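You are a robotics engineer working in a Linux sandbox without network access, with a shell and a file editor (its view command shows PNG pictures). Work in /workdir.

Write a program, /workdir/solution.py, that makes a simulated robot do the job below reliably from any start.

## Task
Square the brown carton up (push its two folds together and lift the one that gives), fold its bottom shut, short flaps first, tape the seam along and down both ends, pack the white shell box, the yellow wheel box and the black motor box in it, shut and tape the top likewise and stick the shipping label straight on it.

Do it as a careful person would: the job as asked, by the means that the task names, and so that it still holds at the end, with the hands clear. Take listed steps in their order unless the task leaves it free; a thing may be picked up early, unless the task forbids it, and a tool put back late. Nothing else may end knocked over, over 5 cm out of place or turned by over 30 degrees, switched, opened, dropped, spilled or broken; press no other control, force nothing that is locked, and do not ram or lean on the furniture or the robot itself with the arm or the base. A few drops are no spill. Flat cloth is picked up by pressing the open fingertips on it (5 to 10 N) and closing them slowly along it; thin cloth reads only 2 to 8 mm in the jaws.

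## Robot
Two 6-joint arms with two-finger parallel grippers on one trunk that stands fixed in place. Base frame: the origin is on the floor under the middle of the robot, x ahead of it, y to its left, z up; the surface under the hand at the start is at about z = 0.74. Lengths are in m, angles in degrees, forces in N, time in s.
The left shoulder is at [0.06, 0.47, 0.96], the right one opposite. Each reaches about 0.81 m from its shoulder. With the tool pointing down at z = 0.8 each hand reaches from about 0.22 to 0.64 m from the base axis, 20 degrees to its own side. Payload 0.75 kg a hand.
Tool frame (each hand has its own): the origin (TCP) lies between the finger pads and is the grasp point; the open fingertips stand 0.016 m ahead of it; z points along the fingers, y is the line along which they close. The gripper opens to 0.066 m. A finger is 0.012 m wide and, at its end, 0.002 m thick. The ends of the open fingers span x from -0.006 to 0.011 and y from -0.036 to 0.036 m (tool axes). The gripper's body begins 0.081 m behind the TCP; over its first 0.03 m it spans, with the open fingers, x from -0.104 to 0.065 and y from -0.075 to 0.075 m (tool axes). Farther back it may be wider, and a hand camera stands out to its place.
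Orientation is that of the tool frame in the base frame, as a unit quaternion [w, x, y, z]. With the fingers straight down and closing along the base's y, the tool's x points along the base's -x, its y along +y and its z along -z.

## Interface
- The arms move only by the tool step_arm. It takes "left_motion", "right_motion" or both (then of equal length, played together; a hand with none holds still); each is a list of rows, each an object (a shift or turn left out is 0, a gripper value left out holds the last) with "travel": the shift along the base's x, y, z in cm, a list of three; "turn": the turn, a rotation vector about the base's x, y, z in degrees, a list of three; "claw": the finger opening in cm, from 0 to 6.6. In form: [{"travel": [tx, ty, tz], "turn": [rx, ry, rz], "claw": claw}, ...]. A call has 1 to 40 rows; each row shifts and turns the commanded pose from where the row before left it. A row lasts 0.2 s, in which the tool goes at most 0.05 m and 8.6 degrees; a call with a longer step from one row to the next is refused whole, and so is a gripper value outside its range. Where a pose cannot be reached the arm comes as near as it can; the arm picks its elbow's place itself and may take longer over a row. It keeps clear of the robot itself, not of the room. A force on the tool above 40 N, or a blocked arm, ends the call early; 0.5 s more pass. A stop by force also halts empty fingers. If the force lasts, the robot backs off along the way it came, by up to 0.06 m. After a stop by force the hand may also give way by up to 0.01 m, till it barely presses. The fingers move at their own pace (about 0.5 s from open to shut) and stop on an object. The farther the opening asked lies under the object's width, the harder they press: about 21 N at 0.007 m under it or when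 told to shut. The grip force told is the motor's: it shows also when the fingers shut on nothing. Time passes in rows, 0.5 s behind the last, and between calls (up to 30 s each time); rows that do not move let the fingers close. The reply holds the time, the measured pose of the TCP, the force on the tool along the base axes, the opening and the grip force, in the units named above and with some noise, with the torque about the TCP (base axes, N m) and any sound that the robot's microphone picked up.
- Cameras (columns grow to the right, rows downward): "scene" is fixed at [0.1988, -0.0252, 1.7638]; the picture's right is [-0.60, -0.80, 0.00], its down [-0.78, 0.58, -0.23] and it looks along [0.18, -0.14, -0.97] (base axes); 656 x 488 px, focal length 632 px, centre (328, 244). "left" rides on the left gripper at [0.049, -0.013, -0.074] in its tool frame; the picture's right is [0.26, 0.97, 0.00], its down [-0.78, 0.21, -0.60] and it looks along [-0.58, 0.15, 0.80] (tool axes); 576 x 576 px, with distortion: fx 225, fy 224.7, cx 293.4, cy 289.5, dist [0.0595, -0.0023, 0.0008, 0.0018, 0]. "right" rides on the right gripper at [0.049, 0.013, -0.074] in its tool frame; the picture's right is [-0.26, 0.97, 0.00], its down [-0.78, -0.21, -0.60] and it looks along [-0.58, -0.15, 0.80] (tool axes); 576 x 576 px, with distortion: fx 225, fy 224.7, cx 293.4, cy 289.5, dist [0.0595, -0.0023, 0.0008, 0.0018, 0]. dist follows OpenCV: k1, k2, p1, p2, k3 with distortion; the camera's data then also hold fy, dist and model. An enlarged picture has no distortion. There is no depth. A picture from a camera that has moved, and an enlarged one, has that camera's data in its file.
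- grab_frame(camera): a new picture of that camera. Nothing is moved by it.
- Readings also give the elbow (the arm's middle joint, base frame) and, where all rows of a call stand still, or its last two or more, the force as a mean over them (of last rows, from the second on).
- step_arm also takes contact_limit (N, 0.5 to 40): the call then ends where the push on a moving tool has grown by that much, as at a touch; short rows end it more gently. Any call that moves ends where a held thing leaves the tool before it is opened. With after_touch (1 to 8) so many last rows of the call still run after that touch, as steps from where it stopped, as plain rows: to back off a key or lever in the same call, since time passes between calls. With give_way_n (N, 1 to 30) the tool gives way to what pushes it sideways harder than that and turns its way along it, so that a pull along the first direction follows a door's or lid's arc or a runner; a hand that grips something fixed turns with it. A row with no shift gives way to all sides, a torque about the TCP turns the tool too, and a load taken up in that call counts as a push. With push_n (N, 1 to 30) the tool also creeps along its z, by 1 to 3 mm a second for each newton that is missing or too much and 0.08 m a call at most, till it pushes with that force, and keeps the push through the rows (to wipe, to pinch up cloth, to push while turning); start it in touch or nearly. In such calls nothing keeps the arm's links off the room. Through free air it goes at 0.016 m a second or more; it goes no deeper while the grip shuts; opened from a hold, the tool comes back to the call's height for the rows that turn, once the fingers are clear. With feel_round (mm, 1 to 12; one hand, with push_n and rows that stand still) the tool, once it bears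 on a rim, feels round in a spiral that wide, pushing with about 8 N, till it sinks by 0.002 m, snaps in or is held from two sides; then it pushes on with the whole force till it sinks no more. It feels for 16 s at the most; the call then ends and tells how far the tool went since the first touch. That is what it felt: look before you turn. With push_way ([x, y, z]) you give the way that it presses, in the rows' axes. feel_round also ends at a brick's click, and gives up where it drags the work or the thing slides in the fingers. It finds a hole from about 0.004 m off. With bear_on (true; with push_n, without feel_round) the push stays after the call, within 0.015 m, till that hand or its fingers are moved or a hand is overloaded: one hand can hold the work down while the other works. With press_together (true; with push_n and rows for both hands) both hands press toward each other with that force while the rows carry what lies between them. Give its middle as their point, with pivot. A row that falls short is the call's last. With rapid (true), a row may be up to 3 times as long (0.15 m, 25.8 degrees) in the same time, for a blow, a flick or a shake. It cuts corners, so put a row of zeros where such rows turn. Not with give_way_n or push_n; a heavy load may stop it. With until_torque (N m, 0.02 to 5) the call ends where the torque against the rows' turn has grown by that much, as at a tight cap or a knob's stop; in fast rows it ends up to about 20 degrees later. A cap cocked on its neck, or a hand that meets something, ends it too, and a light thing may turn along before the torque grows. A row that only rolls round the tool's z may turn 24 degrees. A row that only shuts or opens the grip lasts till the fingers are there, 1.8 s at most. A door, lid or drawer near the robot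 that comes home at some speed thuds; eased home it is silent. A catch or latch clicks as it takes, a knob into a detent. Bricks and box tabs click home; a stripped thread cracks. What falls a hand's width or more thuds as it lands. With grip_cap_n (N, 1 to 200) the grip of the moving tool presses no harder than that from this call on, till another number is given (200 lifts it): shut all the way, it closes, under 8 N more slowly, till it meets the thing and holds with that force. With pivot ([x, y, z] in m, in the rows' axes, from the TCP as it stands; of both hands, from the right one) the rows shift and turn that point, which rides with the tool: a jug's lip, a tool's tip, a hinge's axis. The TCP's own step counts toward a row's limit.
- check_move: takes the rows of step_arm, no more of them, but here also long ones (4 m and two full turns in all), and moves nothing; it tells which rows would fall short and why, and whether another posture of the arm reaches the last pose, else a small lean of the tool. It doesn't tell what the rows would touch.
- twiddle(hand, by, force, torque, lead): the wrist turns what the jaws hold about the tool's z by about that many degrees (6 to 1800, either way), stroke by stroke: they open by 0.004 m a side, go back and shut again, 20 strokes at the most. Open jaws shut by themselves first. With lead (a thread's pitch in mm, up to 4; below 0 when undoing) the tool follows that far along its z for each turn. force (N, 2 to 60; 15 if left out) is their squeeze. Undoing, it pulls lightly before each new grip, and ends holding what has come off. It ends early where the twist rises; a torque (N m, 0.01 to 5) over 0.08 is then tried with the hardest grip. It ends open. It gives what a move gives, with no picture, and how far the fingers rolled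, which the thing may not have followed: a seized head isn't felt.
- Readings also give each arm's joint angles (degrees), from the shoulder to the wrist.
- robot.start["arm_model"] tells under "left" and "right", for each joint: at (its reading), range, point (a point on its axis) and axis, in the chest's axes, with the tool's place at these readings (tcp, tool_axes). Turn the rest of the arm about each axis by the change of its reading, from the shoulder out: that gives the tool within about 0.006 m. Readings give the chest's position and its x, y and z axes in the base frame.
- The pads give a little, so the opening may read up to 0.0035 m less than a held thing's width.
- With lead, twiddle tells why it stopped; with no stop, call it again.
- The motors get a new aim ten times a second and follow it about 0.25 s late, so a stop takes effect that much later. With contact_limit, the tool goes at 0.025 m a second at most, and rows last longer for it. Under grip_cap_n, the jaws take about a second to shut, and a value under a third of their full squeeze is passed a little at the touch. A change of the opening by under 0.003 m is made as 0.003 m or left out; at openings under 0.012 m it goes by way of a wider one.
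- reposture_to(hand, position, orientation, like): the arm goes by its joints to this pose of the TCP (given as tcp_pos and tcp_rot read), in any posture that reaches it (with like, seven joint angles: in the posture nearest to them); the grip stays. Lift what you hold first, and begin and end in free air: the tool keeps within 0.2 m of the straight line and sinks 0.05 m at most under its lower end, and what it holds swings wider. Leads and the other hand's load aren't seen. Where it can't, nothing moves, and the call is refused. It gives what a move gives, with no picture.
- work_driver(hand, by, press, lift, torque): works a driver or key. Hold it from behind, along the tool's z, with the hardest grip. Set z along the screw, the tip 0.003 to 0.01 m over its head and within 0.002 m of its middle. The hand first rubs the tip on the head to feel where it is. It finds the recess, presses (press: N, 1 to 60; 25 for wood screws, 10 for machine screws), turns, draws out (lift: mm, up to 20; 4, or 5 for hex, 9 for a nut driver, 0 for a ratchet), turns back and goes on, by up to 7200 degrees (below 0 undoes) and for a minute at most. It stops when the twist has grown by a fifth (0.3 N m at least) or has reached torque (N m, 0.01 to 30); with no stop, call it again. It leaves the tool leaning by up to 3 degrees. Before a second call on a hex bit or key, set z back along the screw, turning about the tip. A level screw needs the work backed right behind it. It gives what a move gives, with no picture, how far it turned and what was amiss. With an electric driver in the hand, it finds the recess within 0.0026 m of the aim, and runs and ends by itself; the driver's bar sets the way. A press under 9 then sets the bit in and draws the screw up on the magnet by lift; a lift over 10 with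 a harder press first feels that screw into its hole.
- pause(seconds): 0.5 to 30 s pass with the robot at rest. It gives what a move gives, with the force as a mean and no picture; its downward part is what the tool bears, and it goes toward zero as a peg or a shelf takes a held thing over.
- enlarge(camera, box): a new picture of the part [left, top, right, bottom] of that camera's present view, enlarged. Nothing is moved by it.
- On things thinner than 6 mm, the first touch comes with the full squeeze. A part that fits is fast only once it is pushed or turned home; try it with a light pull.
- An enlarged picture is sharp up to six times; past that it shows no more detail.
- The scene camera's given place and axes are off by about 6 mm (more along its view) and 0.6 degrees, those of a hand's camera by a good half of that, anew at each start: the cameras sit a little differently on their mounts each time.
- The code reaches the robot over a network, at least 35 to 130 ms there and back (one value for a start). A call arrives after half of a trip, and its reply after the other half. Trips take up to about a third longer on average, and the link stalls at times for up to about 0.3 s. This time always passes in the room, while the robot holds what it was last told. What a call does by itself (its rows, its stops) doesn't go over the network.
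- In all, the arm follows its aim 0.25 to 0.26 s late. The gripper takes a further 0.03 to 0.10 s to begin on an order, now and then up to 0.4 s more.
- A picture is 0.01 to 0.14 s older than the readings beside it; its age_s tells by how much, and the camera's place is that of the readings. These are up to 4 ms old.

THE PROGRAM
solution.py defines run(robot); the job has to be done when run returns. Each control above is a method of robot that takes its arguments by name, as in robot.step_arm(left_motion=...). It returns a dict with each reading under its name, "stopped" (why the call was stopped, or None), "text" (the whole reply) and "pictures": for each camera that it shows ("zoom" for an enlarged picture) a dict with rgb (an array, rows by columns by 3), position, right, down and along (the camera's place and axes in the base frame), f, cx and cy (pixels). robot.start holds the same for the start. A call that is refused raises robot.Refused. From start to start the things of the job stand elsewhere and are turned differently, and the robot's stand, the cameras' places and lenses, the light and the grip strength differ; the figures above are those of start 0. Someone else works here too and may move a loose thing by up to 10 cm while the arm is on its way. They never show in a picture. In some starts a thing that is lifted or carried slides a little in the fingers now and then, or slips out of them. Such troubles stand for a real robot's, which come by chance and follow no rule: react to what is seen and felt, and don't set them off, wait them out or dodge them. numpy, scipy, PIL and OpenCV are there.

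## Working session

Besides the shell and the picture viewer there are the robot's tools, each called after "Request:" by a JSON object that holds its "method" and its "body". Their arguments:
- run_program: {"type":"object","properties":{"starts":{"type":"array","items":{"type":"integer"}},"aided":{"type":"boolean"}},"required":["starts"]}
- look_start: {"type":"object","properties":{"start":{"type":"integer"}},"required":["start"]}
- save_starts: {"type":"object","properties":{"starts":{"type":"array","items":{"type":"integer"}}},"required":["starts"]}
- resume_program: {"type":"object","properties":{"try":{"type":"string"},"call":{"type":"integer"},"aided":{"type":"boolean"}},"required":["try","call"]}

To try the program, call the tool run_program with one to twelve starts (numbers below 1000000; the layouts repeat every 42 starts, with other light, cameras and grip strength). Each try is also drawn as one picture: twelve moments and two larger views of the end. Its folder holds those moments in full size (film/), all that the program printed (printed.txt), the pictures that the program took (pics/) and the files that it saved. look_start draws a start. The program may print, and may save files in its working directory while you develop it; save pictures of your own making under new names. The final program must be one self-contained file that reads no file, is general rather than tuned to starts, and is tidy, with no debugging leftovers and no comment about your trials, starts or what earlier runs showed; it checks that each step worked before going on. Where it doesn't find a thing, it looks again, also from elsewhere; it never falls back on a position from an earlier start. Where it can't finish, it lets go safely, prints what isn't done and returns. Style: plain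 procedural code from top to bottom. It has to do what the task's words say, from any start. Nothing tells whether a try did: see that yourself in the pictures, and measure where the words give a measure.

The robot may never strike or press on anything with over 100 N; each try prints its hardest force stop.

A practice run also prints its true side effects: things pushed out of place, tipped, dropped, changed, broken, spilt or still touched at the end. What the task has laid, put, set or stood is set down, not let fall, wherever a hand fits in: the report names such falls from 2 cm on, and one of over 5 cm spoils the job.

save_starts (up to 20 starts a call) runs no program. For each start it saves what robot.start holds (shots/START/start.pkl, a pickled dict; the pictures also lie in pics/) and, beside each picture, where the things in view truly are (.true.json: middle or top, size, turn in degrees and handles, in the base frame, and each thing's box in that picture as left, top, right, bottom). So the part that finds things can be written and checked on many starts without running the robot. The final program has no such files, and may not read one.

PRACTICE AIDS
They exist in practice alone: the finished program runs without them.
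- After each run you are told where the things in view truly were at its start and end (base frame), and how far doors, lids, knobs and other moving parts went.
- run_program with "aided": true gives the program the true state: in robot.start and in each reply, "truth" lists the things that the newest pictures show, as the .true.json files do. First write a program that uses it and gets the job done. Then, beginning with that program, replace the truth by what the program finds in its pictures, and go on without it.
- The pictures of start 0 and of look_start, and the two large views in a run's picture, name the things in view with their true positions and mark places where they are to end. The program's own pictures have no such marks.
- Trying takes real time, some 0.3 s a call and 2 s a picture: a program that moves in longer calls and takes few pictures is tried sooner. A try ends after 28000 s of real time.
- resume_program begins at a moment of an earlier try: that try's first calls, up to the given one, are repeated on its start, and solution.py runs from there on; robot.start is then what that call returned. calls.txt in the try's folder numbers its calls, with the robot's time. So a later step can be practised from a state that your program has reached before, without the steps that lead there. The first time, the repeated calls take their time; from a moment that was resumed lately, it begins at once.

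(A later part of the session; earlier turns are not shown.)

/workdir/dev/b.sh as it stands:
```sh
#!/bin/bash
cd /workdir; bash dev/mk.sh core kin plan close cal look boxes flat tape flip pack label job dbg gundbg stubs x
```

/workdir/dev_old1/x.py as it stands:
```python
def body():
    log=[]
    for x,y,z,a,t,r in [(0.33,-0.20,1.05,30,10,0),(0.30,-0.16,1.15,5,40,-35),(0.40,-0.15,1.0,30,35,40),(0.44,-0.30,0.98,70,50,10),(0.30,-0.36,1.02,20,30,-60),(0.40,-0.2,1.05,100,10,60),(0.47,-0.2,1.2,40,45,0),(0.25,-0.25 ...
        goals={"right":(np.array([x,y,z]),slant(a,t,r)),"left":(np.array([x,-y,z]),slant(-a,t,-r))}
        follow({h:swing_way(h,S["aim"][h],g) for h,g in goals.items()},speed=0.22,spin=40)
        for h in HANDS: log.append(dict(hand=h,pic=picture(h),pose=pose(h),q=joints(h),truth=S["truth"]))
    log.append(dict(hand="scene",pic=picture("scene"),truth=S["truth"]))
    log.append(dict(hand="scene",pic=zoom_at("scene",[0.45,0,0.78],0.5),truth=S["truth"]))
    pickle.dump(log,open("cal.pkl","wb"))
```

```bash
cd /workdir; cat dev/tape.py dev/label.py dev/cal.py; cat /tmp/pk2.py; cat dev/looks.py dev/tools.py dev/mk.sh
```

```text
ROLLER = np.array([0.2354, -0.033, 0.0])  # from the handle's middle, in the gun's axes: along, left and up as it lies
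GUN_WEIGHT = 4.5 * UP, np.array([0.115, 0.015, 0.0])


def gun_hold(handle, along):
    """Where the right hand grips the lying gun, turned a little where its wrist would be at its end."""
    p = level(handle + 0.048 * along, TABLE + 0.023)
    toward = max(bearing(along), bearing(p - SHOULDER["right"]) + 11.5)
    return p, slant(toward + 180, 0)


def gun_arc(p, R, angles):
    """Poses in which the handle is raised while the head stays on the table."""
    return [(p + 0.195 * (sin(angle) * UP + (1 - cos(angle)) * R[:, 0]), R) for angle in angles]


def gun_turning(p, R):
    return level(p + 0.06 * R[:, 0], 1.08)


def take_gun(handle, along):
    """Lifts the gun with a light grip, so that it swings down in the jaws till its butt bears on the hand."""
    p, R = gun_hold(handle, along)
    reach("right", p + 0.05 * UP, R)
    go("right", p, speed=0.08)
    if abs(grip("right", 0.0, grip_cap_n=12) - 0.0235) > 0.005:
        grip("right", 0.05, grip_cap_n=200)
        shift("right", 0.1 * UP)
        return False
    way = gun_arc(p, R, (15, 30, 42, 50, 60))
    follow({"right": way + [lifted(way[-1], 0.04 * UP)]}, speed=0.08)
    if grip("right", 0.0, grip_cap_n=200) < 0.018:
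        return False
    go("right", gun_turning(p, R))
    swing({"right": (gun_turning(p, R), rot(UP, 180) @ R)})
    return True


def return_gun(handle, along):
    p, R = gun_hold(handle, along)
    way = gun_arc(p + 0.002 * UP, R, (60, 50, 42, 30, 15, 0))
    untrim("right")
    swing({"right": (gun_turning(p, R), rot(UP, 180) @ R)})
    swing({"right": (gun_turning(p, R), R)})
    follow({"right": [lifted(way[0], 0.04 * UP), way[0], way[1]]}, speed=0.1)
    grip("right", 0.0, grip_cap_n=12)
    follow({"right": way[2:]}, speed=0.06)
    grip("right", 0.045, grip_cap_n=200)
    shift("right", 0.1 * UP)


def roller_place(rim, seam):
    """Where the gun's roller is: along the seam, beside it and above it."""
    p, R = pose("right")
    handle, axes = S["gun"]
    return (p + R @ (handle + axes @ ROLLER) - rim) @ np.column_stack([seam, across(seam), UP])


def rolling(rim, seam, x, height, pitch, push=(0, 0), aside=0.0):
    """The pose to aim at, so that the roller stands at a place and pushes along the seam and upward."""
    handle, axes = S["gun"]
    side, roller = across(seam), handle + axes @ ROLLER
    head = -sin(pitch) * seam - cos(pitch) * UP
    R = np.column_stack([head, np.cross(head, side), -side]) @ axes.T
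    return exerting("right", rim + x * seam + aside * side + height * UP - R @ roller, R,
                    (GUN_WEIGHT[0], handle + axes @ GUN_WEIGHT[1]), (push[0] * seam + push[1] * UP, roller))


def lay_tape(rim, seam):
    """Rolls a strip up the far wall, along the seam and down the near wall, while the left hand holds the flaps."""
    side = across(seam)

    def roll(*stages):
        stopped = follow({"right": [rolling(rim, seam, *stage) for stage in stages]}, speed=0.06)
        gl("%.0f,%.0f" % (1000 * stages[-1][0], 1000 * stages[-1][1]))
        return stopped

    def flattest(x, height, *pitches):
        return next((pitch for pitch in pitches if ease("right", *rolling(rim, seam, x, height, pitch)) > 0.5), pitches[-1])

    def steer():
        see_gun()
        S["trim"]["right"] = S["trim"]["right"] - 0.7 * side * roller_place(rim, seam)[1]

    swing({"right": rolling(rim, seam, 0.17, 0.0, 20, aside=-0.05)})
    see_gun()
    untrim("right")
    far, near = flattest(0.14, -0.02, 42, 38, 34, 30), flattest(-0.135, -0.02, -62, -58, -54, -50)
    go("right", *rolling(rim, seam, 0.142, -0.05, far))
    steer()
    roll((0.128, -0.05, far), (0.125, -0.05, far, (-3, 0)), (0.125, -0.05, far, (-6, 0)))
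    roll((0.125, -0.006, far, (-6, 0)))
    wall = roller_place(rim, seam)[0]
    for height in (0.008, 0.015, 0.022, 0.029):
        roll((0.123, height, far, (-6, 0)))
        if roller_place(rim, seam)[0] < wall - 0.008:
            break
    roll((0.108, 0.02, far - 5, (-3, 0)))
    roll((0.098, 0.02, 25, (-2, -1)))
    roll((0.092, 0.017, 10, (-1, -3)))
    roll((0.088, 0.014, 0, (0, -7)))
    roll((0.084, 0.014, -10, (0, -12)))
    for x in (0.065, 0.045):
        steer()
        roll((x, 0.014, -10, (0, -12)))
    untrim("left")
    follow({"left": [lifted(S["aim"]["left"], 0.025 * UP), lifted(S["aim"]["left"], 0.04 * UP + 0.07 * side + 0.02 * seam)]})
    for x, pitch in ((0.01, -12), (-0.03, -12), (-0.07, -12), (-0.097, -25)):
        steer()
        roll((x, 0.014, pitch, (0, -12)))
    R = slant(bearing(seam) - 50, 58)
    tip = rim + 0.015 * seam + 0.054 * side + 0.002 * UP
    follow({"left": [(*pushing("left", tip + 0.03 * UP + 0.04 * side, R, 0 * UP), 0.004),
                     pushing("left", tip + 0.02 * UP, R, 0 * UP), pushing("left", tip, R, 0 * UP), pushing("left", tip, R, -13 * UP)]})
    steer()
    roll((-0.106, 0.014, -32, (0, -8)), (-0.114, 0.013, -35, (0, -7)))
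    for x, height in ((-0.121, 0.008), (-0.125, 0.001), (-0.127, -0.006), (-0.129, -0.012)):
        steer()
        if roller_place(rim, seam)[2] < -0.003:
            break
        roll((x, height, -40, (0, -4)))
    for stage in ((-0.127, -0.011, near), (-0.125, -0.011, near, (2, 0))):
        roll(stage)
        for _ in range(2):
            _, aside, height = roller_place(rim, seam)
            if abs(height + 0.011) > 0.003:
                S["trim"]["right"] = S["trim"]["right"] - 0.8 * UP * (height + 0.011) - 0.7 * side * aside
                roll(stage)
    roll((-0.125, -0.012, near, (4, 0)), (-0.125, -0.014, near, (6, 0)))
    for height in (-0.03, -0.052):
        S["trim"]["right"] = S["trim"]["right"] - 0.7 * side * (roller_place(rim, seam)[1] - 0.003)
        roll((-0.125, height, near, (6, 0)))
    mark("down")
    see_gun()
    untrim("right")
    roll((-0.14, -0.055, near + 7), (-0.16, -0.05, -30), (-0.18, -0.03, -20))
    roll((-0.18, 0.07, -20))
    roll((-0.1, 0.1, 0, (0, 0), -0.12))
    untrim("left")
    follow({"left": [pushing("left", tip + 0.06 * UP + 0.03 * side, R, 0 * UP)]})


LABEL = np.array([0.09, 0.06, 0.0])
PINCH = 0.011  # how much of the label's length the fingers take


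def take_label(label):
    """Pinches the end of the label that stands out of the feeder, and peels it off."""
    ahead = label["axes"][:, 0]
    R = pitched(25, ahead)
    p = label["centre"] - (LABEL[0] / 2 - PINCH) * ahead - R @ TIP
    reach("left", p - 0.025 * ahead, R)
    go("left", p, speed=0.05)
    settle("left")
    grip("left", 0.0)
    follow({"left": [(p - back * ahead + up * UP, R) for back, up in ((0.003, 0.012), (0.012, 0.03), (0.025, 0.05), (0.04, 0.07))]},
           speed=0.03)


def lay_label(middle, seam, askew):
    """Lowers the hanging label onto the carton, far end first, and lets go once the other hand holds it down."""
    def at(x, z, pitch):
        R = pitched(pitch, rot(UP, -askew) @ seam)
        return middle + x * seam + z * UP - R @ TIP, R

    travel({"left": at(-0.022, 0.07, 25)}, middle[2] + 0.09)
    lead({"left": [at(-0.022, 0.045, 25), at(-0.028, 0.03, 27), at(-0.033, 0.015, 32), at(-0.035, 0.005, 36)]}, speed=0.03)
    travel({"right": (*dabbing(middle, seam, 0.02, 0, 0.03), 0.0)}, middle[2] + 0.1)
    follow({"right": [dabbing(middle, seam, 0.02, 0, 0.003), dabbing(middle, seam, 0.02, 0)]}, speed=0.04)
    grip("left", 0.008)
    follow({"left": [at(-0.052, 0.011, 36), at(-0.08, 0.06, 30)]}, speed=0.04)


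def dabbing(middle, seam, x, aside, up=0.0):
    """The right hand with its fingertips over the label, or pressing on it."""
    R = slant(bearing(-seam) - 25, 25)
    return pushing("right", middle + x * seam + aside * across(seam) + (up + 0.002) * UP, R, (0 if up else -5) * UP)


def press_label(middle, seam):
    """Presses the label down all over; a stroke would drag the light carton along."""
    spots = [(x, aside) for aside in (0, 0.019, -0.019) for x in np.linspace(0.038, -0.038, 7)]
    travel({"right": (*dabbing(middle, seam, *spots[0], 0.03), 0.0)}, middle[2] + 0.1)
    follow({"right": [dabbing(middle, seam, *spot, up) for spot in spots for up in (0.012, 0.004, 0, 0, 0, 0.012, 0.012)]})


def finger_outlines(hand):
    """Corner points of both fingers, as they stand now, and of their rail."""
    p, R = pose(hand)
    outlines = []
    for side in (1, -1):
        corners = [[x * half, side * (opening(hand) / 2 + out), 0.018 - back] for x in (1, -1)
                   for back, half, outs in ((0, 0.009, (-0.002, 0.004)), (0.06, 0.029, (-0.002, 0.026)),
                                            (0.085, 0.029, (-0.002, 0.026))) for out in outs]
        outlines.append(p + np.array(corners) @ R.T)
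    return outlines + [p + block((-0.02, 0.02), (-0.08, 0.08), (-0.07, -0.066)) @ R.T]


def free_of(pic, outlines):
    """Mask of the pixels that none of these convex bodies hides."""
    mask = np.full(pic["rgb"].shape[:2], 255, np.uint8)
    for corners in outlines:
        shares = np.linspace(0, 1, 9)[:, None, None, None]
        points = (corners[:, None] * shares + corners[None] * (1 - shares)).reshape(-1, 3)
        offset = points - pic["position"]
        points = points[offset @ pic["along"] > 0.3 * np.linalg.norm(offset, axis=1)]
        if len(points) > 2:
            cv2.fillConvexPoly(mask, cv2.convexHull(np.round(project(pic, points)).astype(np.int32)), 0)
    return mask


def landmarks(pic, mask):
    """Unit rays to the picture's corner-like spots, and their descriptions."""
    height, width = mask.shape
    axes = np.array([pic["right"], pic["down"], pic["along"]])
    border = rays(pic, [[0, pic["cy"]], [width, pic["cy"]], [pic["cx"], 0], [pic["cx"], height]]) @ axes.T
    border = 1.08 * border[:, :2] / (np.linalg.norm(border, axis=1) + 1)[:, None]
    step = 1 / (3.2 * pic["f"])

    def directions(u, v):
        return np.stack([2 * u, 2 * v, 1 - u * u - v * v], -1) / (1 + u * u + v * v)[..., None] @ axes

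    grid = np.meshgrid(np.arange(border[0, 0], border[1, 0], step), np.arange(border[2, 1], border[3, 1], step))
    source = (project(pic, pic["position"] + directions(*grid)) - 0.5).astype(np.float32)
    grey = cv2.remap(cv2.cvtColor(pic["rgb"], cv2.COLOR_RGB2GRAY), source, None, cv2.INTER_CUBIC,
                     borderMode=cv2.BORDER_REPLICATE)
    allowed = cv2.erode(cv2.remap(mask, source, None, cv2.INTER_NEAREST), np.ones((11, 11), np.uint8))
    spots, descriptions = cv2.SIFT_create(1500, contrastThreshold=0.015, enable_precise_upscale=True) \
        .detectAndCompute(grey, allowed)
    if len(spots) < 2:
        return np.zeros((0, 3)), np.zeros((0, 128), np.float32)
    at = np.array([spot.pt for spot in spots]) * step + [border[0, 0], border[2, 1]]
    return directions(at[:, 0], at[:, 1]), np.sqrt(descriptions / descriptions.sum(1, keepdims=True))


def ray_gap(a, b, base):
    """The angle by which two rays, from places that lie base apart, miss each other."""
    across = np.sum(np.cross(base, a) ** 2 + np.cross(base, b) ** 2, axis=-1)
    return np.degrees(np.sum(np.cross(a, b) * base, axis=-1) / np.sqrt(across + 1e-12))


def pair_up(views):
    """Landmarks that two views share: the views' numbers and both rays."""
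    pairs = []
    for i, one in enumerate(views):
        for j, two in enumerate(views[:i]):
            base = two["pic"]["position"] - one["pic"]["position"]
            if np.linalg.norm(base) < 0.03 or min(len(one["rays"]), len(two["rays"])) < 2:
                continue
            distance = np.sqrt(np.maximum(2 - 2 * one["looks"] @ two["looks"].T, 0))
            best = distance.argmin(1)
            nearest = np.partition(distance, 1, axis=1)
            a, b = one["rays"], two["rays"][best]
            keep = (nearest[:, 0] < 0.8 * nearest[:, 1]) & (distance.argmin(0)[best] == np.arange(len(best)))
            keep &= (np.abs(ray_gap(a, b, base)) < 10) & ((a - b) @ unit(base) > -0.15)
            pairs += [(i, j, *both) for both in zip(a[keep], b[keep])]
    return [np.array(column) for column in zip(*pairs)]


def camera_error(view, errors):
    """The true place of a view's camera, and the turn from its told axes to the true ones."""
    position, mount = view["pic"]["position"], errors[view["camera"]]
    if view["camera"] == "scene":
        return position + mount[:3], from_rotvec(mount[3:6])
    (p, R), (q, Q) = arm_pose(view["camera"], view["joints"]), arm_pose(view["camera"], view["joints"] + mount[6:])
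    return q + Q @ (R.T @ (position - p) + mount[:3]), Q @ from_rotvec(mount[3:6]) @ R.T


def fit_errors(views):
    """How far the joints' zeros and the cameras' mounts are off, from landmarks seen in several views."""
    first, second, a, b = pair_up(views)
    mount, arm = [0.002] * 3 + [0.25] * 3, [2.0, 1.5, 1.5, 3.0, 3.0, 3.0]
    spread = np.array((mount + arm) * 2 + [0.006] * 3 + [0.5] * 3 + ([0.0005] * 3 + [0.08] * 3) * len(views))

    def errors(x):
        return dict(zip(HANDS + ("scene",), np.split((x * spread)[:30], [12, 24])))

    def cameras(x):
        found = [camera_error(view, errors(x)) for view in views]
        own = (x * spread)[30:].reshape(-1, 6)
        return np.array([c[0] for c in found]) + own[:, :3], from_rotvec(own[:, 3:]) @ np.array([c[1] for c in found])

    def gaps(x):
        places, turns = cameras(x)
        return ray_gap(np.einsum("nij,nj->ni", turns[first], a), np.einsum("nij,nj->ni", turns[second], b),
                       places[second] - places[first])

    x = np.zeros(len(spread))
    for tolerance in (4, 3, 2, 1.4, 1, 0.7, 0.5, 0.35, 0.25, 0.18, 0.15, 0.15, 0.15):
        free = 30 if tolerance > 0.3 else len(x)
        gap = gaps(x)
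        slopes = np.column_stack([(gaps(x + 1e-3 * e) - gap) / 1e-3 for e in np.eye(len(x))[:free]])
        weight = 1 / (1 + (gap / tolerance) ** 2) ** 2 / tolerance ** 2
        firmness = slopes.T @ (slopes * weight[:, None]) + np.eye(free)
        x[:free] -= np.linalg.solve(firmness, slopes.T @ (weight * gap) + x[:free])
    doubt = dict(zip(HANDS + ("scene",), np.split(np.sqrt(np.diag(np.linalg.inv(firmness)))[:30] * spread[:30], [12, 24])))

    return errors(x), doubt


LOOKOUTS = [(0.33, -0.20, 1.05, 30, 10, 0), (0.30, -0.16, 1.15, 5, 40, -35), (0.40, -0.15, 1.0, 30, 35, 40),
            (0.44, -0.30, 0.98, 70, 50, 10), (0.30, -0.36, 1.02, 20, 30, -60), (0.40, -0.2, 1.05, 100, 10, 60),
            (0.47, -0.2, 1.2, 40, 45, 0), (0.25, -0.25, 0.98, -10, 20, -30), (0.28, -0.5, 1.12, 0, 10, 0)]


def calibrate():
    """Looks at the table from many sides, and learns from that how far the arms' readings are off."""
    views = []
    for x, y, z, toward, tilt, roll in LOOKOUTS:
        goals = {"right": (np.array([x, y, z]), slant(toward, tilt, roll)),
                 "left": (np.array([x, -y, z]), slant(-toward, tilt, -roll))}
        follow({hand: swing_way(hand, S["aim"][hand], goal) for hand, goal in goals.items()}, speed=0.22, spin=42)
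        for hand in HANDS:
            views.append(raw_view(hand))
            views[-1]["mask"] = free_of(views[-1]["pic"], finger_outlines(hand))
    views.append(raw_view("scene"))
    middle = project(views[-1]["pic"], [0.42, 0, TABLE])
    corner = np.clip(middle - [164, 122], 0, [328, 244])
    views.append(raw_view("scene", [*corner, *(corner + [328, 244])]))
    for view in views:
        view["rays"], view["looks"] = landmarks(view["pic"], view.setdefault("mask", free_of(view["pic"], [])))
    S["errors"], doubt = fit_errors(views)
    return views, doubt
exec(open('/workdir/dev/dry.py').read().split('if __name__')[0])
import sys; sys.path.insert(0,'/workdir/dev')
from tools import truth
NAMES={"white":"white shell box","yellow":"yellow wheel box","black":"black motor box"}
def parked(name,yaw=90):
    size=BOX_SIZES[name]; return solid([*PARKING[name],0.833+size[2]/2],rot(UP,yaw),size)
def tell(plan,name):
    if plan is None: return "NONE"
    hand,hold,goal=plan; box=S["things"][name]
    a=held_at(box,hold); b=held_at(goal,hold)
    return "%s c%.2f lean%.0f off%.0f r%.0f e%.1f/%.1f"%(hand[0],hold[0],math.degrees(math.asin(abs(hold[2][2,1]))),1000*(hold[1]+hold[2]@TIP)[0],1000*room((*a,jaws_for(box,0.024)),others(name)),ease(hand,*a),ease(hand,*b))
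def layout(s):
    T=truth(s)
    if s+42<60: T={**truth(s+42),**T}
    S["things"]={n:solid(T[m]["centre"],rot(UP,T[m]["yaw"]),BOX_SIZES[n]) for n,m in NAMES.items() if m in T}
    if "label feeder" in T:
        f=T["label feeder"]; A=rot(UP,f["yaw"]); S["things"]["feeder"]=solid(f["centre"],A,[0.12,0.118,0.075]); S["things"]["label"]=solid(f["centre"]+A@[0,-0.042,0.038],A,[0.06,0.09,0.02])
for x,y,b in [(0.362,-0.138,-44.6),(0.39,-0.13,-42),(0.37,-0.165,-42),(0.37,-0.13,-52),(0.37,-0.13,-36)]:
    rim=np.array([x,y,0.841]); X=heading(b); S["things"]={n:parked(n) for n in NAMES}; out=[]
    for n in ("black","yellow","white"):
        plan=plan_move(n,berths(n,rim,X),["right"],boards(rim,X,51)); out.append(tell(plan,n))
        if plan:
            pl=held_at(plan[2],plan[1]); out.append("R%.4f"%room((*pl,BOX_SIZES[n][1]+0.012),boards(rim,X,51))); S["things"][n]=plan[2]
    print(out)
for s in range(42):
    layout(s)
    out=[]; todo=[n for n in NAMES if n in S["things"]]; miss_=3-len(todo); cost=0
    while todo:
        for n in todo:
            plan=plan_move(n,[parked(n,90),parked(n,-90)])
            if plan: break
        out.append(n[0]+":"+tell(plan,n)); todo.remove(n); S["things"][n]=parked(n); cost=max(cost,plan[1][0] if plan else 9)
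    if cost>=0.3 or miss_ or min(float(v) for o in out for v in o.split(" e")[-1].split("/"))<0.5: print(s,[o for o in out if "c0.00" not in o],miss_)
import pickle,glob,cv2,numpy as np
def looks(pattern):
    out=[]
    for f in sorted(glob.glob('/workdir/runs/%s/views.pkl'%pattern)):
        for v in pickle.load(open(f,'rb')):
            if "kind" in v: v["run"]=f.split('/')[3]; out.append(v)
    return out
def unpack(v): return [{**p,"rgb":cv2.imdecode(p["rgb"],1),"mask":cv2.imdecode(p["mask"],0)} for p in v["pics"]]
def tile(ims,cols,scale=1.0,out='/workdir/dev/out/a.png',labels=None):
    h=max(i.shape[0] for i in ims); w=max(i.shape[1] for i in ims); rows=-(-len(ims)//cols)
    S=np.zeros((rows*h,cols*w,3),np.uint8)
    for k,i in enumerate(ims):
        i=np.ascontiguousarray(i[...,::-1])
        if labels: cv2.putText(i,labels[k],(3,16),0,0.6,(0,0,0),3); cv2.putText(i,labels[k],(3,16),0,0.6,(0,255,255),1)
        S[k//cols*h:k//cols*h+i.shape[0],k%cols*w:k%cols*w+i.shape[1]]=i
    cv2.imwrite(out,cv2.resize(S,None,fx=scale,fy=scale,interpolation=cv2.INTER_AREA))
import sys, json, glob, pickle, os
sys.path.insert(0,'/workdir/dev')
from core import *
from sheet import sheet
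np.set_printoptions(precision=4, suppress=True, linewidth=200)
def load(path):
    d=json.load(open(path.replace('.png','.json')))
    pic={k:(np.array(v) if isinstance(v,list) else v) for k,v in d.items()}
    pic['rgb']=cv2.imread(path)[...,::-1].copy()
    return pic
def ortho(pic,x0,x1,y0,y1,z,res=0.001,grid=0.0):
    # up = +x, left = +y
    xs=np.arange(x1,x0,-res); ys=np.arange(y1,y0,-res)
    P=np.stack(np.broadcast_arrays(xs[:,None],ys[None,:],z),-1)
    uv=project(pic,P).astype(np.float32)
    im=cv2.remap(np.ascontiguousarray(pic['rgb'][...,::-1]),uv[...,0]-0.5,uv[...,1]-0.5,cv2.INTER_LINEAR)
    if grid:
        o=im.copy()
        for x in np.arange(np.ceil(x0/grid)*grid,x1,grid):
            r=int(round((x1-x)/res)); cv2.line(o,(0,r),(im.shape[1],r),(255,0,0),1); cv2.putText(im,'%.2f'%x,(2,r-2),0,0.35,(0,0,0),1);cv2.putText(o,'%.2f'%x,(2,r-2),0,0.35,(0,0,0),1)
        for y in np.arange(np.ceil(y0/grid)*grid,y1,grid):
            c=int(round((y1-y)/res)); cv2.line(o,(c,0),(c,im.shape[0]),(255,0,0),1); cv2.putText(im,'%.2f'%y,(c+2,10),0,0.35,(0,0,0),1);cv2.putText(o,'%.2f'%y,(c+2,10),0,0.35,(0,0,0),1)
        im=cv2.addWeighted(im,0.7,o,0.3,0)
    return im
def truth(s):
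    T={}
    for c in ['scene','left','right']:
        for t in json.load(open(f'/workdir/shots/{s}/pics/000_{c}.true.json'))['things']: T[t['name']]=t
    return T
def start(s): return pickle.load(open(f'/workdir/shots/{s}/start.pkl','rb'))
#!/bin/bash
# usage: mk.sh parts...   -> solution.py
cd /workdir; out=solution.py; : > $out
for p in "$@"; do cat dev/$p.py >> $out; echo >> $out; done
python3 -c "import ast;ast.parse(open('/workdir/solution.py').read())"
```

```bash
cd /workdir; cat dev/dbg.py dev/gundbg.py | cut -c1-220
```

```text
np.set_printoptions(precision=3, suppress=True, linewidth=200)
CAM_IN_TOOL = {"left": (np.array([0.049, -0.013, -0.074]), np.array([[0.26, 0.97, 0], [-0.78, 0.21, -0.6], [-0.58, 0.15, 0.8]])),
               "right": (np.array([0.049, 0.013, -0.074]), np.array([[-0.26, 0.97, 0], [-0.78, -0.21, -0.6], [-0.58, -0.15, 0.8]]))}


def dbg_cam(camera):
    if camera == "scene":
        if "scene_cam" not in S:
            pics = S["robot"].start.get("pictures", {})
            S["scene_cam"] = pics["scene"] if "scene" in pics else picture("scene")
        return S["scene_cam"], (656, 488)
    p, R = pose(camera)
    c, A = CAM_IN_TOOL[camera]
    return dict(position=p + R @ c, right=R @ A[0], down=R @ A[1], along=R @ A[2], f=225., cx=293., cy=289., dist=[.0595, -.0023, 0, 0, 0]), (576, 576)


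def zoom_at(camera, point, size):
    pic, (w, h) = dbg_cam(camera)
    c = project(pic, point)
    half = size / 2 * pic["f"] / np.dot(np.asarray(point) - pic["position"], pic["along"])
    hx, hy = min(half * w / h, w / 2), min(half, h / 2)
    c = np.clip(c, [hx, hy], [w - hx, h - hy])
    box = [int(c[0] - hx), int(c[1] - hy), int(c[0] + hx), int(c[1] + hy)]
    return note(S["robot"].enlarge(camera=camera, box=box))["pictures"]["zoom"]


SHIFT=np.array([-0.005,0,0])
def T(name):
    for t in S.get("truth", []):
        if t["name"] == name:
            t=dict(t)
            for k in ("centre","handles","pivot"):
                if k in t: t[k]=np.array(t[k])+SHIFT
            S.setdefault("seen", {})[name] = t
            return t
    return S.get("seen", {}).get(name)


def show(tag="", hands=HANDS):
    out = "%-14s t=%.1f" % (tag, S["last"]["t"])
    for h in hands:
        p, R = pose(h)
        a, A = S["aim"][h]
        out += " | %s p=%s e=%s r=%s F=%s o=%.4f" % (h[0], p, np.round((p - a) * 1000).astype(int), np.round(rotvec(R @ A.T), 1), np.round(force(h), 1), opening(h))
    print(out, S["last"]["stopped"] or "")


def carton_state(tag=""):
    out = []
    for t in S.get("truth", []):
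        n = t["name"]
        if n == "brown carton":
            out.insert(0, "c=%s yaw=%s tilt=%s" % (t["centre"], t["yaw"], t["tilt"]))
        elif n.startswith("brown carton") and "now" in t:
            w = n.split()[2:]
            out.append("%s=%.1f" % ("".join(x[0] for x in w[:2]) if w[1] != "wall" else w[0][0] + "W", t["now"]))
    print("   ", tag, " ".join(out[:1] + sorted(out[1:])))


def sd(x): return math.sin(math.radians(x))
def cd(x): return math.cos(math.radians(x))
def P(name): return np.array(T("brown carton " + name)["centre"])
def A_(name):
    t = T("brown carton " + name)
    return t["now"] if t else None


import pickle, glob, copy, os, sys
LOG = []


class Counted:
    def __init__(self, robot):
        self._r = robot
        self.start = robot.start
        self.Refused = robot.Refused
        self.n = 0

    def snap(self):
        if "last" in S and "aim" in S:
            keep = {k: v for k, v in S.items() if k not in ("robot", "last", "truth", "scene_cam")}
            LOG.append((self.n, S["last"]["t"], np.r_[S["last"]["left_tcp_pos"], S["last"]["right_tcp_pos"]], pickle.dumps(keep)))

    def __getattr__(self, name):
        f = getattr(self._r, name)
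        def call(**kw):
            self.snap()
            r = f(**kw)
            self.n += 1
            text = r.get("text", "") if isinstance(r, dict) else str(r)
            open("texts.txt", "a").write("--- %d %s\n%s\n" % (self.n, name, text))
            if name not in ("grab_frame", "enlarge", "check_move"):
                odd = [l for l in text.splitlines() if not l.startswith(("t:", "left_", "right_", "chest", "truth", "stops so", "left joints", "right joints"))]
                if odd:
                    print("  !! call", self.n, " / ".join(odd)[:220])
            return r
        return call


def mark(name):
    print("## MARK", name, "call", S["robot"].n, "t=%.1f" % S["last"]["t"])


def run(robot):
    r = Counted(robot)
    begin(r)
    t = robot.start["t"]
    if t > 0.5:
        here = np.r_[robot.start["left_tcp_pos"], robot.start["right_tcp_pos"]]
        best = None
        for f in glob.glob("/workdir/runs/*/aims.pkl"):
            for n, tt, pp, keep in pickle.load(open(f, "rb")):
                d = abs(tt - t) + 100 * np.linalg.norm(pp - here)
                if best is None or d < best[0] - 1e-9 or (d < best[0] + 1e-9 and f == best[3]):
                    best = (d, n, keep, f)
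        if best and best[0] < 1.0:
            old = pickle.loads(best[2])
            if "told" not in old:
                old["told"] = old.pop("aim")
            S.update(old)
            for t in S.get("things",{}).values():
                if "axes" not in t: t["axes"]=rot(UP,t["yaw"])
            if "errors" not in old:
                S["errors"]=pickle.load(open("/workdir/dev/out/cal31.pkl","rb"))[1]
                for h in HANDS:
                    q=solve_arm(h,*S["aim"][h],flipped(h)); S["aim"][h]=arm_pose(h,q+S["errors"][h][6:])
                    if S["bent"][h] is not None: S["bent"][h]=S["bent"][h]+S["errors"][h][6:]
            r.n = globals().get("RESUME", best[1])
            print("restored", best[3][14:17], "call", best[1])
        else:
            print("no saved aim")
    try:
        body()
    except Exception:
        import traceback; print(traceback.format_exc())
    finally:
        r.snap()
        pickle.dump(LOG, open("aims.pkl", "wb")); pickle.dump(VIEWS, open("views.pkl", "wb"))
        print("## END call", r.n)
        open("log.txt","w").write(LOGF.getvalue()); open("side.txt","w").write(SIDE.getvalue())
        builtins.print("\n".join(LOGF.getvalue().splitlines()[-globals().get("TAIL",3):]))


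def tube():
    """Standing carton from the truth: middle of the footprint, long-wall direction a, b, wall angle."""
    c = T("brown carton")
    a = rot(UP, c["yaw"])[:, 0]
    b = np.cross(UP, a)
    th = 90.0
    for t in S["truth"]:
        if t["name"].endswith(" wall") and "now" in t:
            th = 180 - t["now"] if "back" in t["name"] else t["now"]
    m = np.array(c["centre"]) + 0.0018 * b + 0.075 * (a * cd(th) + b * sd(th))
    m[2] = 0.0
    return m, a, b, th


def st(t,hands=HANDS):
    print("%-9s"%t," ".join("%s e=%s F=%s"%(h[0],(miss(h)*1000).round().astype(int),force(h).round().astype(int)) for h in hands),end="")
    c=T("brown carton")
    if c is None: print(); return
    out=["c=%.3f,%.3f,%.3f y=%.0f t=%.0f"%(*c["centre"],c["yaw"],c["tilt"])]
    for n in FLAPS_SHOWN:
        f=T("brown carton "+n)
        if f and "now" in f and any(t["name"]==f["name"] for t in S["truth"]): out.append("%s=%.0f"%("".join(w[0] for w in n.split()[:2]),f["now"]))
    print(" |"," ".join(out))
FLAPS_SHOWN=["left wall","left bottom flap","right bottom flap","front bottom flap","back bottom flap"]

def see(name):
    for cam in ("scene","right","left",None):
        if any(t["name"]==name for t in S.get("truth",[])): return True
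        if cam: raw_view(cam)
    return False

VIEWS=[]
_raw_view=raw_view
def log_look(kind,pics,guess,true,**more):
    pics=[{**p,"rgb":cv2.imencode(".png",p["rgb"])[1],"mask":cv2.imencode(".png",p["mask"])[1]} for p in pics]
    VIEWS.append(copy.deepcopy(dict(kind=kind,call=S["robot"].n,step=S.get("step"),pics=pics,guess=guess,true=true,truth=S.get("truth"),things=S.get("things"),carton=S.get("carton"),
        poses={h:(*pose(h),opening(h)) for h in HANDS},**more)))
import builtins,io
SIDE=io.StringIO()
def print(*a,file=None,**k):
    builtins.print(*a,file=SIDE,**k)
    if file is None: builtins.print(*a,file=LOGF,**k)
LOGF=io.StringIO()
def find_gun():
    pics=[sight("right")]; t=look_for("red tape gun",("scene","left")) or T("red tape gun")
    log_look("gun",pics,S["gun_lying"],t); S["gun_lying"]=solid(t["centre"],rot(UP,t["yaw"]),S["gun_lying"]["size"])
    print("   gun",t["centre"],t["yaw"])
    return np.array(t["handles"][0]),heading(t["yaw"])
def gun_truth():
    """handle and axes u, v, w in the tool's frame from the truth (assumes v along the closing direction)"""
    t=T("red tape gun"); p,R=pose("right")
    c=np.array(t["centre"]); h=np.array(t["handles"][0])
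    d=unit(c-h); w=unit(np.cross(d,-R[:,1]))
    u=rot(w,-10.7)@d; v=np.cross(w,u)
    return R.T@(h-p), R.T@np.column_stack([u,v,w])
def see_gun():
    pics=[sight("right")]
    if look_for("red tape gun",("scene","left")): S["gun"]=gun_truth(); log_look("held",pics,None,S["gun"],pose=pose("right"))
    else: print("gun not seen")
def gl(tag):
    if not any(t["name"]=="red tape gun" for t in S["truth"]): print(tag,"gun not listed",file=SIDE); return
    rim,X=S["frame"]; p,R=pose("right"); h,G=gun_truth(); u=G[:,0]; L=np.column_stack([X,across(X),UP]); c=T("brown carton")
    print("%-8s"%tag,"roll",((p+R@(h+G@ROLLER)-rim)@L*1000).round().astype(int),"est",(roller_place(rim,X)*1000).round().astype(int),"pry %.1f piv %.1f"%(math.degrees(math.asin(u[1])),math.degrees(math.asin(u[2]))),
      "F",(force("right")@L).round().astype(int),"ease %.1f"%ease("right",p,R),file=SIDE)
```

```bash
cd /workdir; sed -i 's/^PARKING = .*/PARKING = {"white": (-0.083, 0.0), "yellow": (0.006, 0.045), "black": (0.006, -0.065)}  # on the platform, where both arms reach/' dev/boxes.py; bash dev/b.sh; cat dev/dry.py | head -30; time python3 /tmp/pk2.py
```

```text
import sys,types,pickle,json
import numpy as np
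src="".join(open('/workdir/dev/%s.py'%p).read() for p in "core kin plan close cal boxes flat tape flip pack".split())
exec(src)
np.set_printoptions(precision=3,suppress=True,linewidth=200)
REC=[]; WID=[]; TAG=[""]
def rec(h,place):
    S["aim"][h]=place[:2]; REC.append((TAG[0],h,np.array(place[0]),place[1])); WID.append(place[2] if len(place)>2 else None)
def follow(ways,**k):
    for h,w in ways.items():
        for place in w: rec(h,place)
def swing(goals,*a,**k):
    for h,g in goals.items(): rec(h,g)
travel=swing; lead=follow
def settle(*a,**k): pass
def flipped(h): return False
def pose(h): return S["aim"][h]
def mark(*a): pass
def gl(*a): pass
def see_gun(): pass
def grip(*a,**k): return 0.02
def reset():
    REC.clear(); WID.clear(); S["aim"]=dict(REST); S["trim"]={h:np.zeros(3) for h in HANDS}
    S["gun"]=(np.array([-0.017,-0.002,-0.039]),np.array([[cos(46),0,sin(46)],[0,-1,0],[sin(46),0,-cos(46)]]))
def margin(h,p,R):
    q=solve_arm(h,p,R)
    span=np.linalg.norm(p-HAND_LENGTH*R[:,2]-SHOULDER[h])
    if q is None: return (0.6-span)*1000,"span"
    m=np.minimum(q-RANGES[:,0],RANGES[:,1]-q)
    return min(((0.6-span)*1000,"span"),(m.min()*2,"j%d"%(m.argmin()+1)),((q[4]-10)*2,"bend"))
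['r c0.16 lean0 off0 r7 e1.0/1.0', 'R0.0042', 'r c0.38 lean0 off38 r12 e1.0/1.0', 'R0.0098', 'r c0.08 lean0 off0 r45 e1.0/1.0', 'R0.0112']
['r c0.16 lean0 off0 r7 e1.0/1.0', 'R0.0042', 'r c0.38 lean0 off38 r12 e1.0/1.0', 'R0.0098', 'r c0.08 lean0 off0 r45 e1.0/1.0', 'R0.0112']
['r c0.16 lean0 off0 r7 e1.0/1.0', 'R0.0042', 'r c0.38 lean0 off38 r12 e1.0/1.0', 'R0.0098', 'r c0.08 lean0 off0 r45 e1.0/1.0', 'R0.0112']
['r c0.16 lean0 off0 r7 e1.0/1.0', 'R0.0042', 'r c0.38 lean0 off38 r12 e1.0/1.0', 'R0.0098', 'r c0.08 lean0 off0 r45 e1.0/1.0', 'R0.0112']
['r c0.16 lean0 off0 r7 e1.0/1.0', 'R0.0042', 'r c0.38 lean0 off38 r12 e1.0/1.0', 'R0.0098', 'r c0.08 lean0 off0 r45 e1.0/1.0', 'R0.0112']
3 ['y:l c0.38 lean0 off38 r7 e1.0/1.0', 'b:l c0.08 lean0 off0 r19 e1.0/1.0'] 0
4 ['y:l c0.30 lean0 off38 r14 e1.0/1.0', 'b:l c0.08 lean0 off0 r19 e1.0/1.0'] 0
8 ['y:l c0.46 lean0 off-38 r12 e1.0/1.0'] 0
10 ['w:l c0.16 lean0 off0 r44 e1.0/1.0', 'b:r c0.76 lean18 off0 r7 e0.7/1.0'] 0
12 ['y:l c0.30 lean0 off-38 r10 e1.0/1.0', 'b:l c0.08 lean0 off0 r19 e1.0/1.0'] 0
16 ['w:r c0.49 lean10 off0 r26 e1.0/1.0', 'b:l c0.16 lean0 off0 r18 e1.0/1.0'] 0
18 ['w:r c0.35 lean0 off0 r24 e0.8/0.8', 'b:l c0.08 lean0 off0 r19 e1.0/1.0'] 0
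20 ['b:l c0.60 lean18 off0 r9 e0.9/1.0'] 0
21 ['y:l c0.46 lean0 off38 r8 e1.0/1.0', 'b:l c0.54 lean0 off11 r10 e1.0/1.0'] 0
22 ['w:l c0.08 lean0 off0 r43 e1.0/1.0', 'y:l c0.33 lean10 off0 r9 e1.0/1.0', 'b:l c0.08 lean0 off0 r19 e1.0/1.0'] 0
23 ['w:l c0.84 lean18 off0 r32 e0.8/1.0', 'b:l c0.08 lean0 off0 r19 e1.0/1.0'] 0
27 ['b:l c0.35 lean0 off0 r6 e0.9/0.4'] 0
29 ['w:l c0.46 lean0 off0 r22 e0.4/0.4', 'b:l c0.08 lean0 off0 r19 e1.0/1.0'] 0
30 ['w:l c0.08 lean0 off0 r24 e1.0/1.0', 'y:l c0.30 lean0 off38 r14 e1.0/1.0', 'b:l c0.08 lean0 off0 r19 e0.9/1.0'] 0
33 ['y:r c0.49 lean10 off0 r6 e1.0/1.0', 'b:l c0.08 lean0 off0 r19 e1.0/1.0'] 0
35 ['w:l c0.35 lean0 off0 r26 e0.8/0.8', 'b:l c0.08 lean0 off0 r19 e1.0/1.0'] 0
37 ['b:l c0.35 lean0 off0 r16 e0.6/0.4'] 0
39 ['b:l c0.54 lean0 off11 r17 e1.0/1.0'] 0
real	0m16.779s
user	0m16.810s
sys	0m0.109s
```

```bash
cd /workdir; echo 'FRESH=False; TAIL=2' > dev/x.py; bash dev/b.sh
```

```text
(no output)
```

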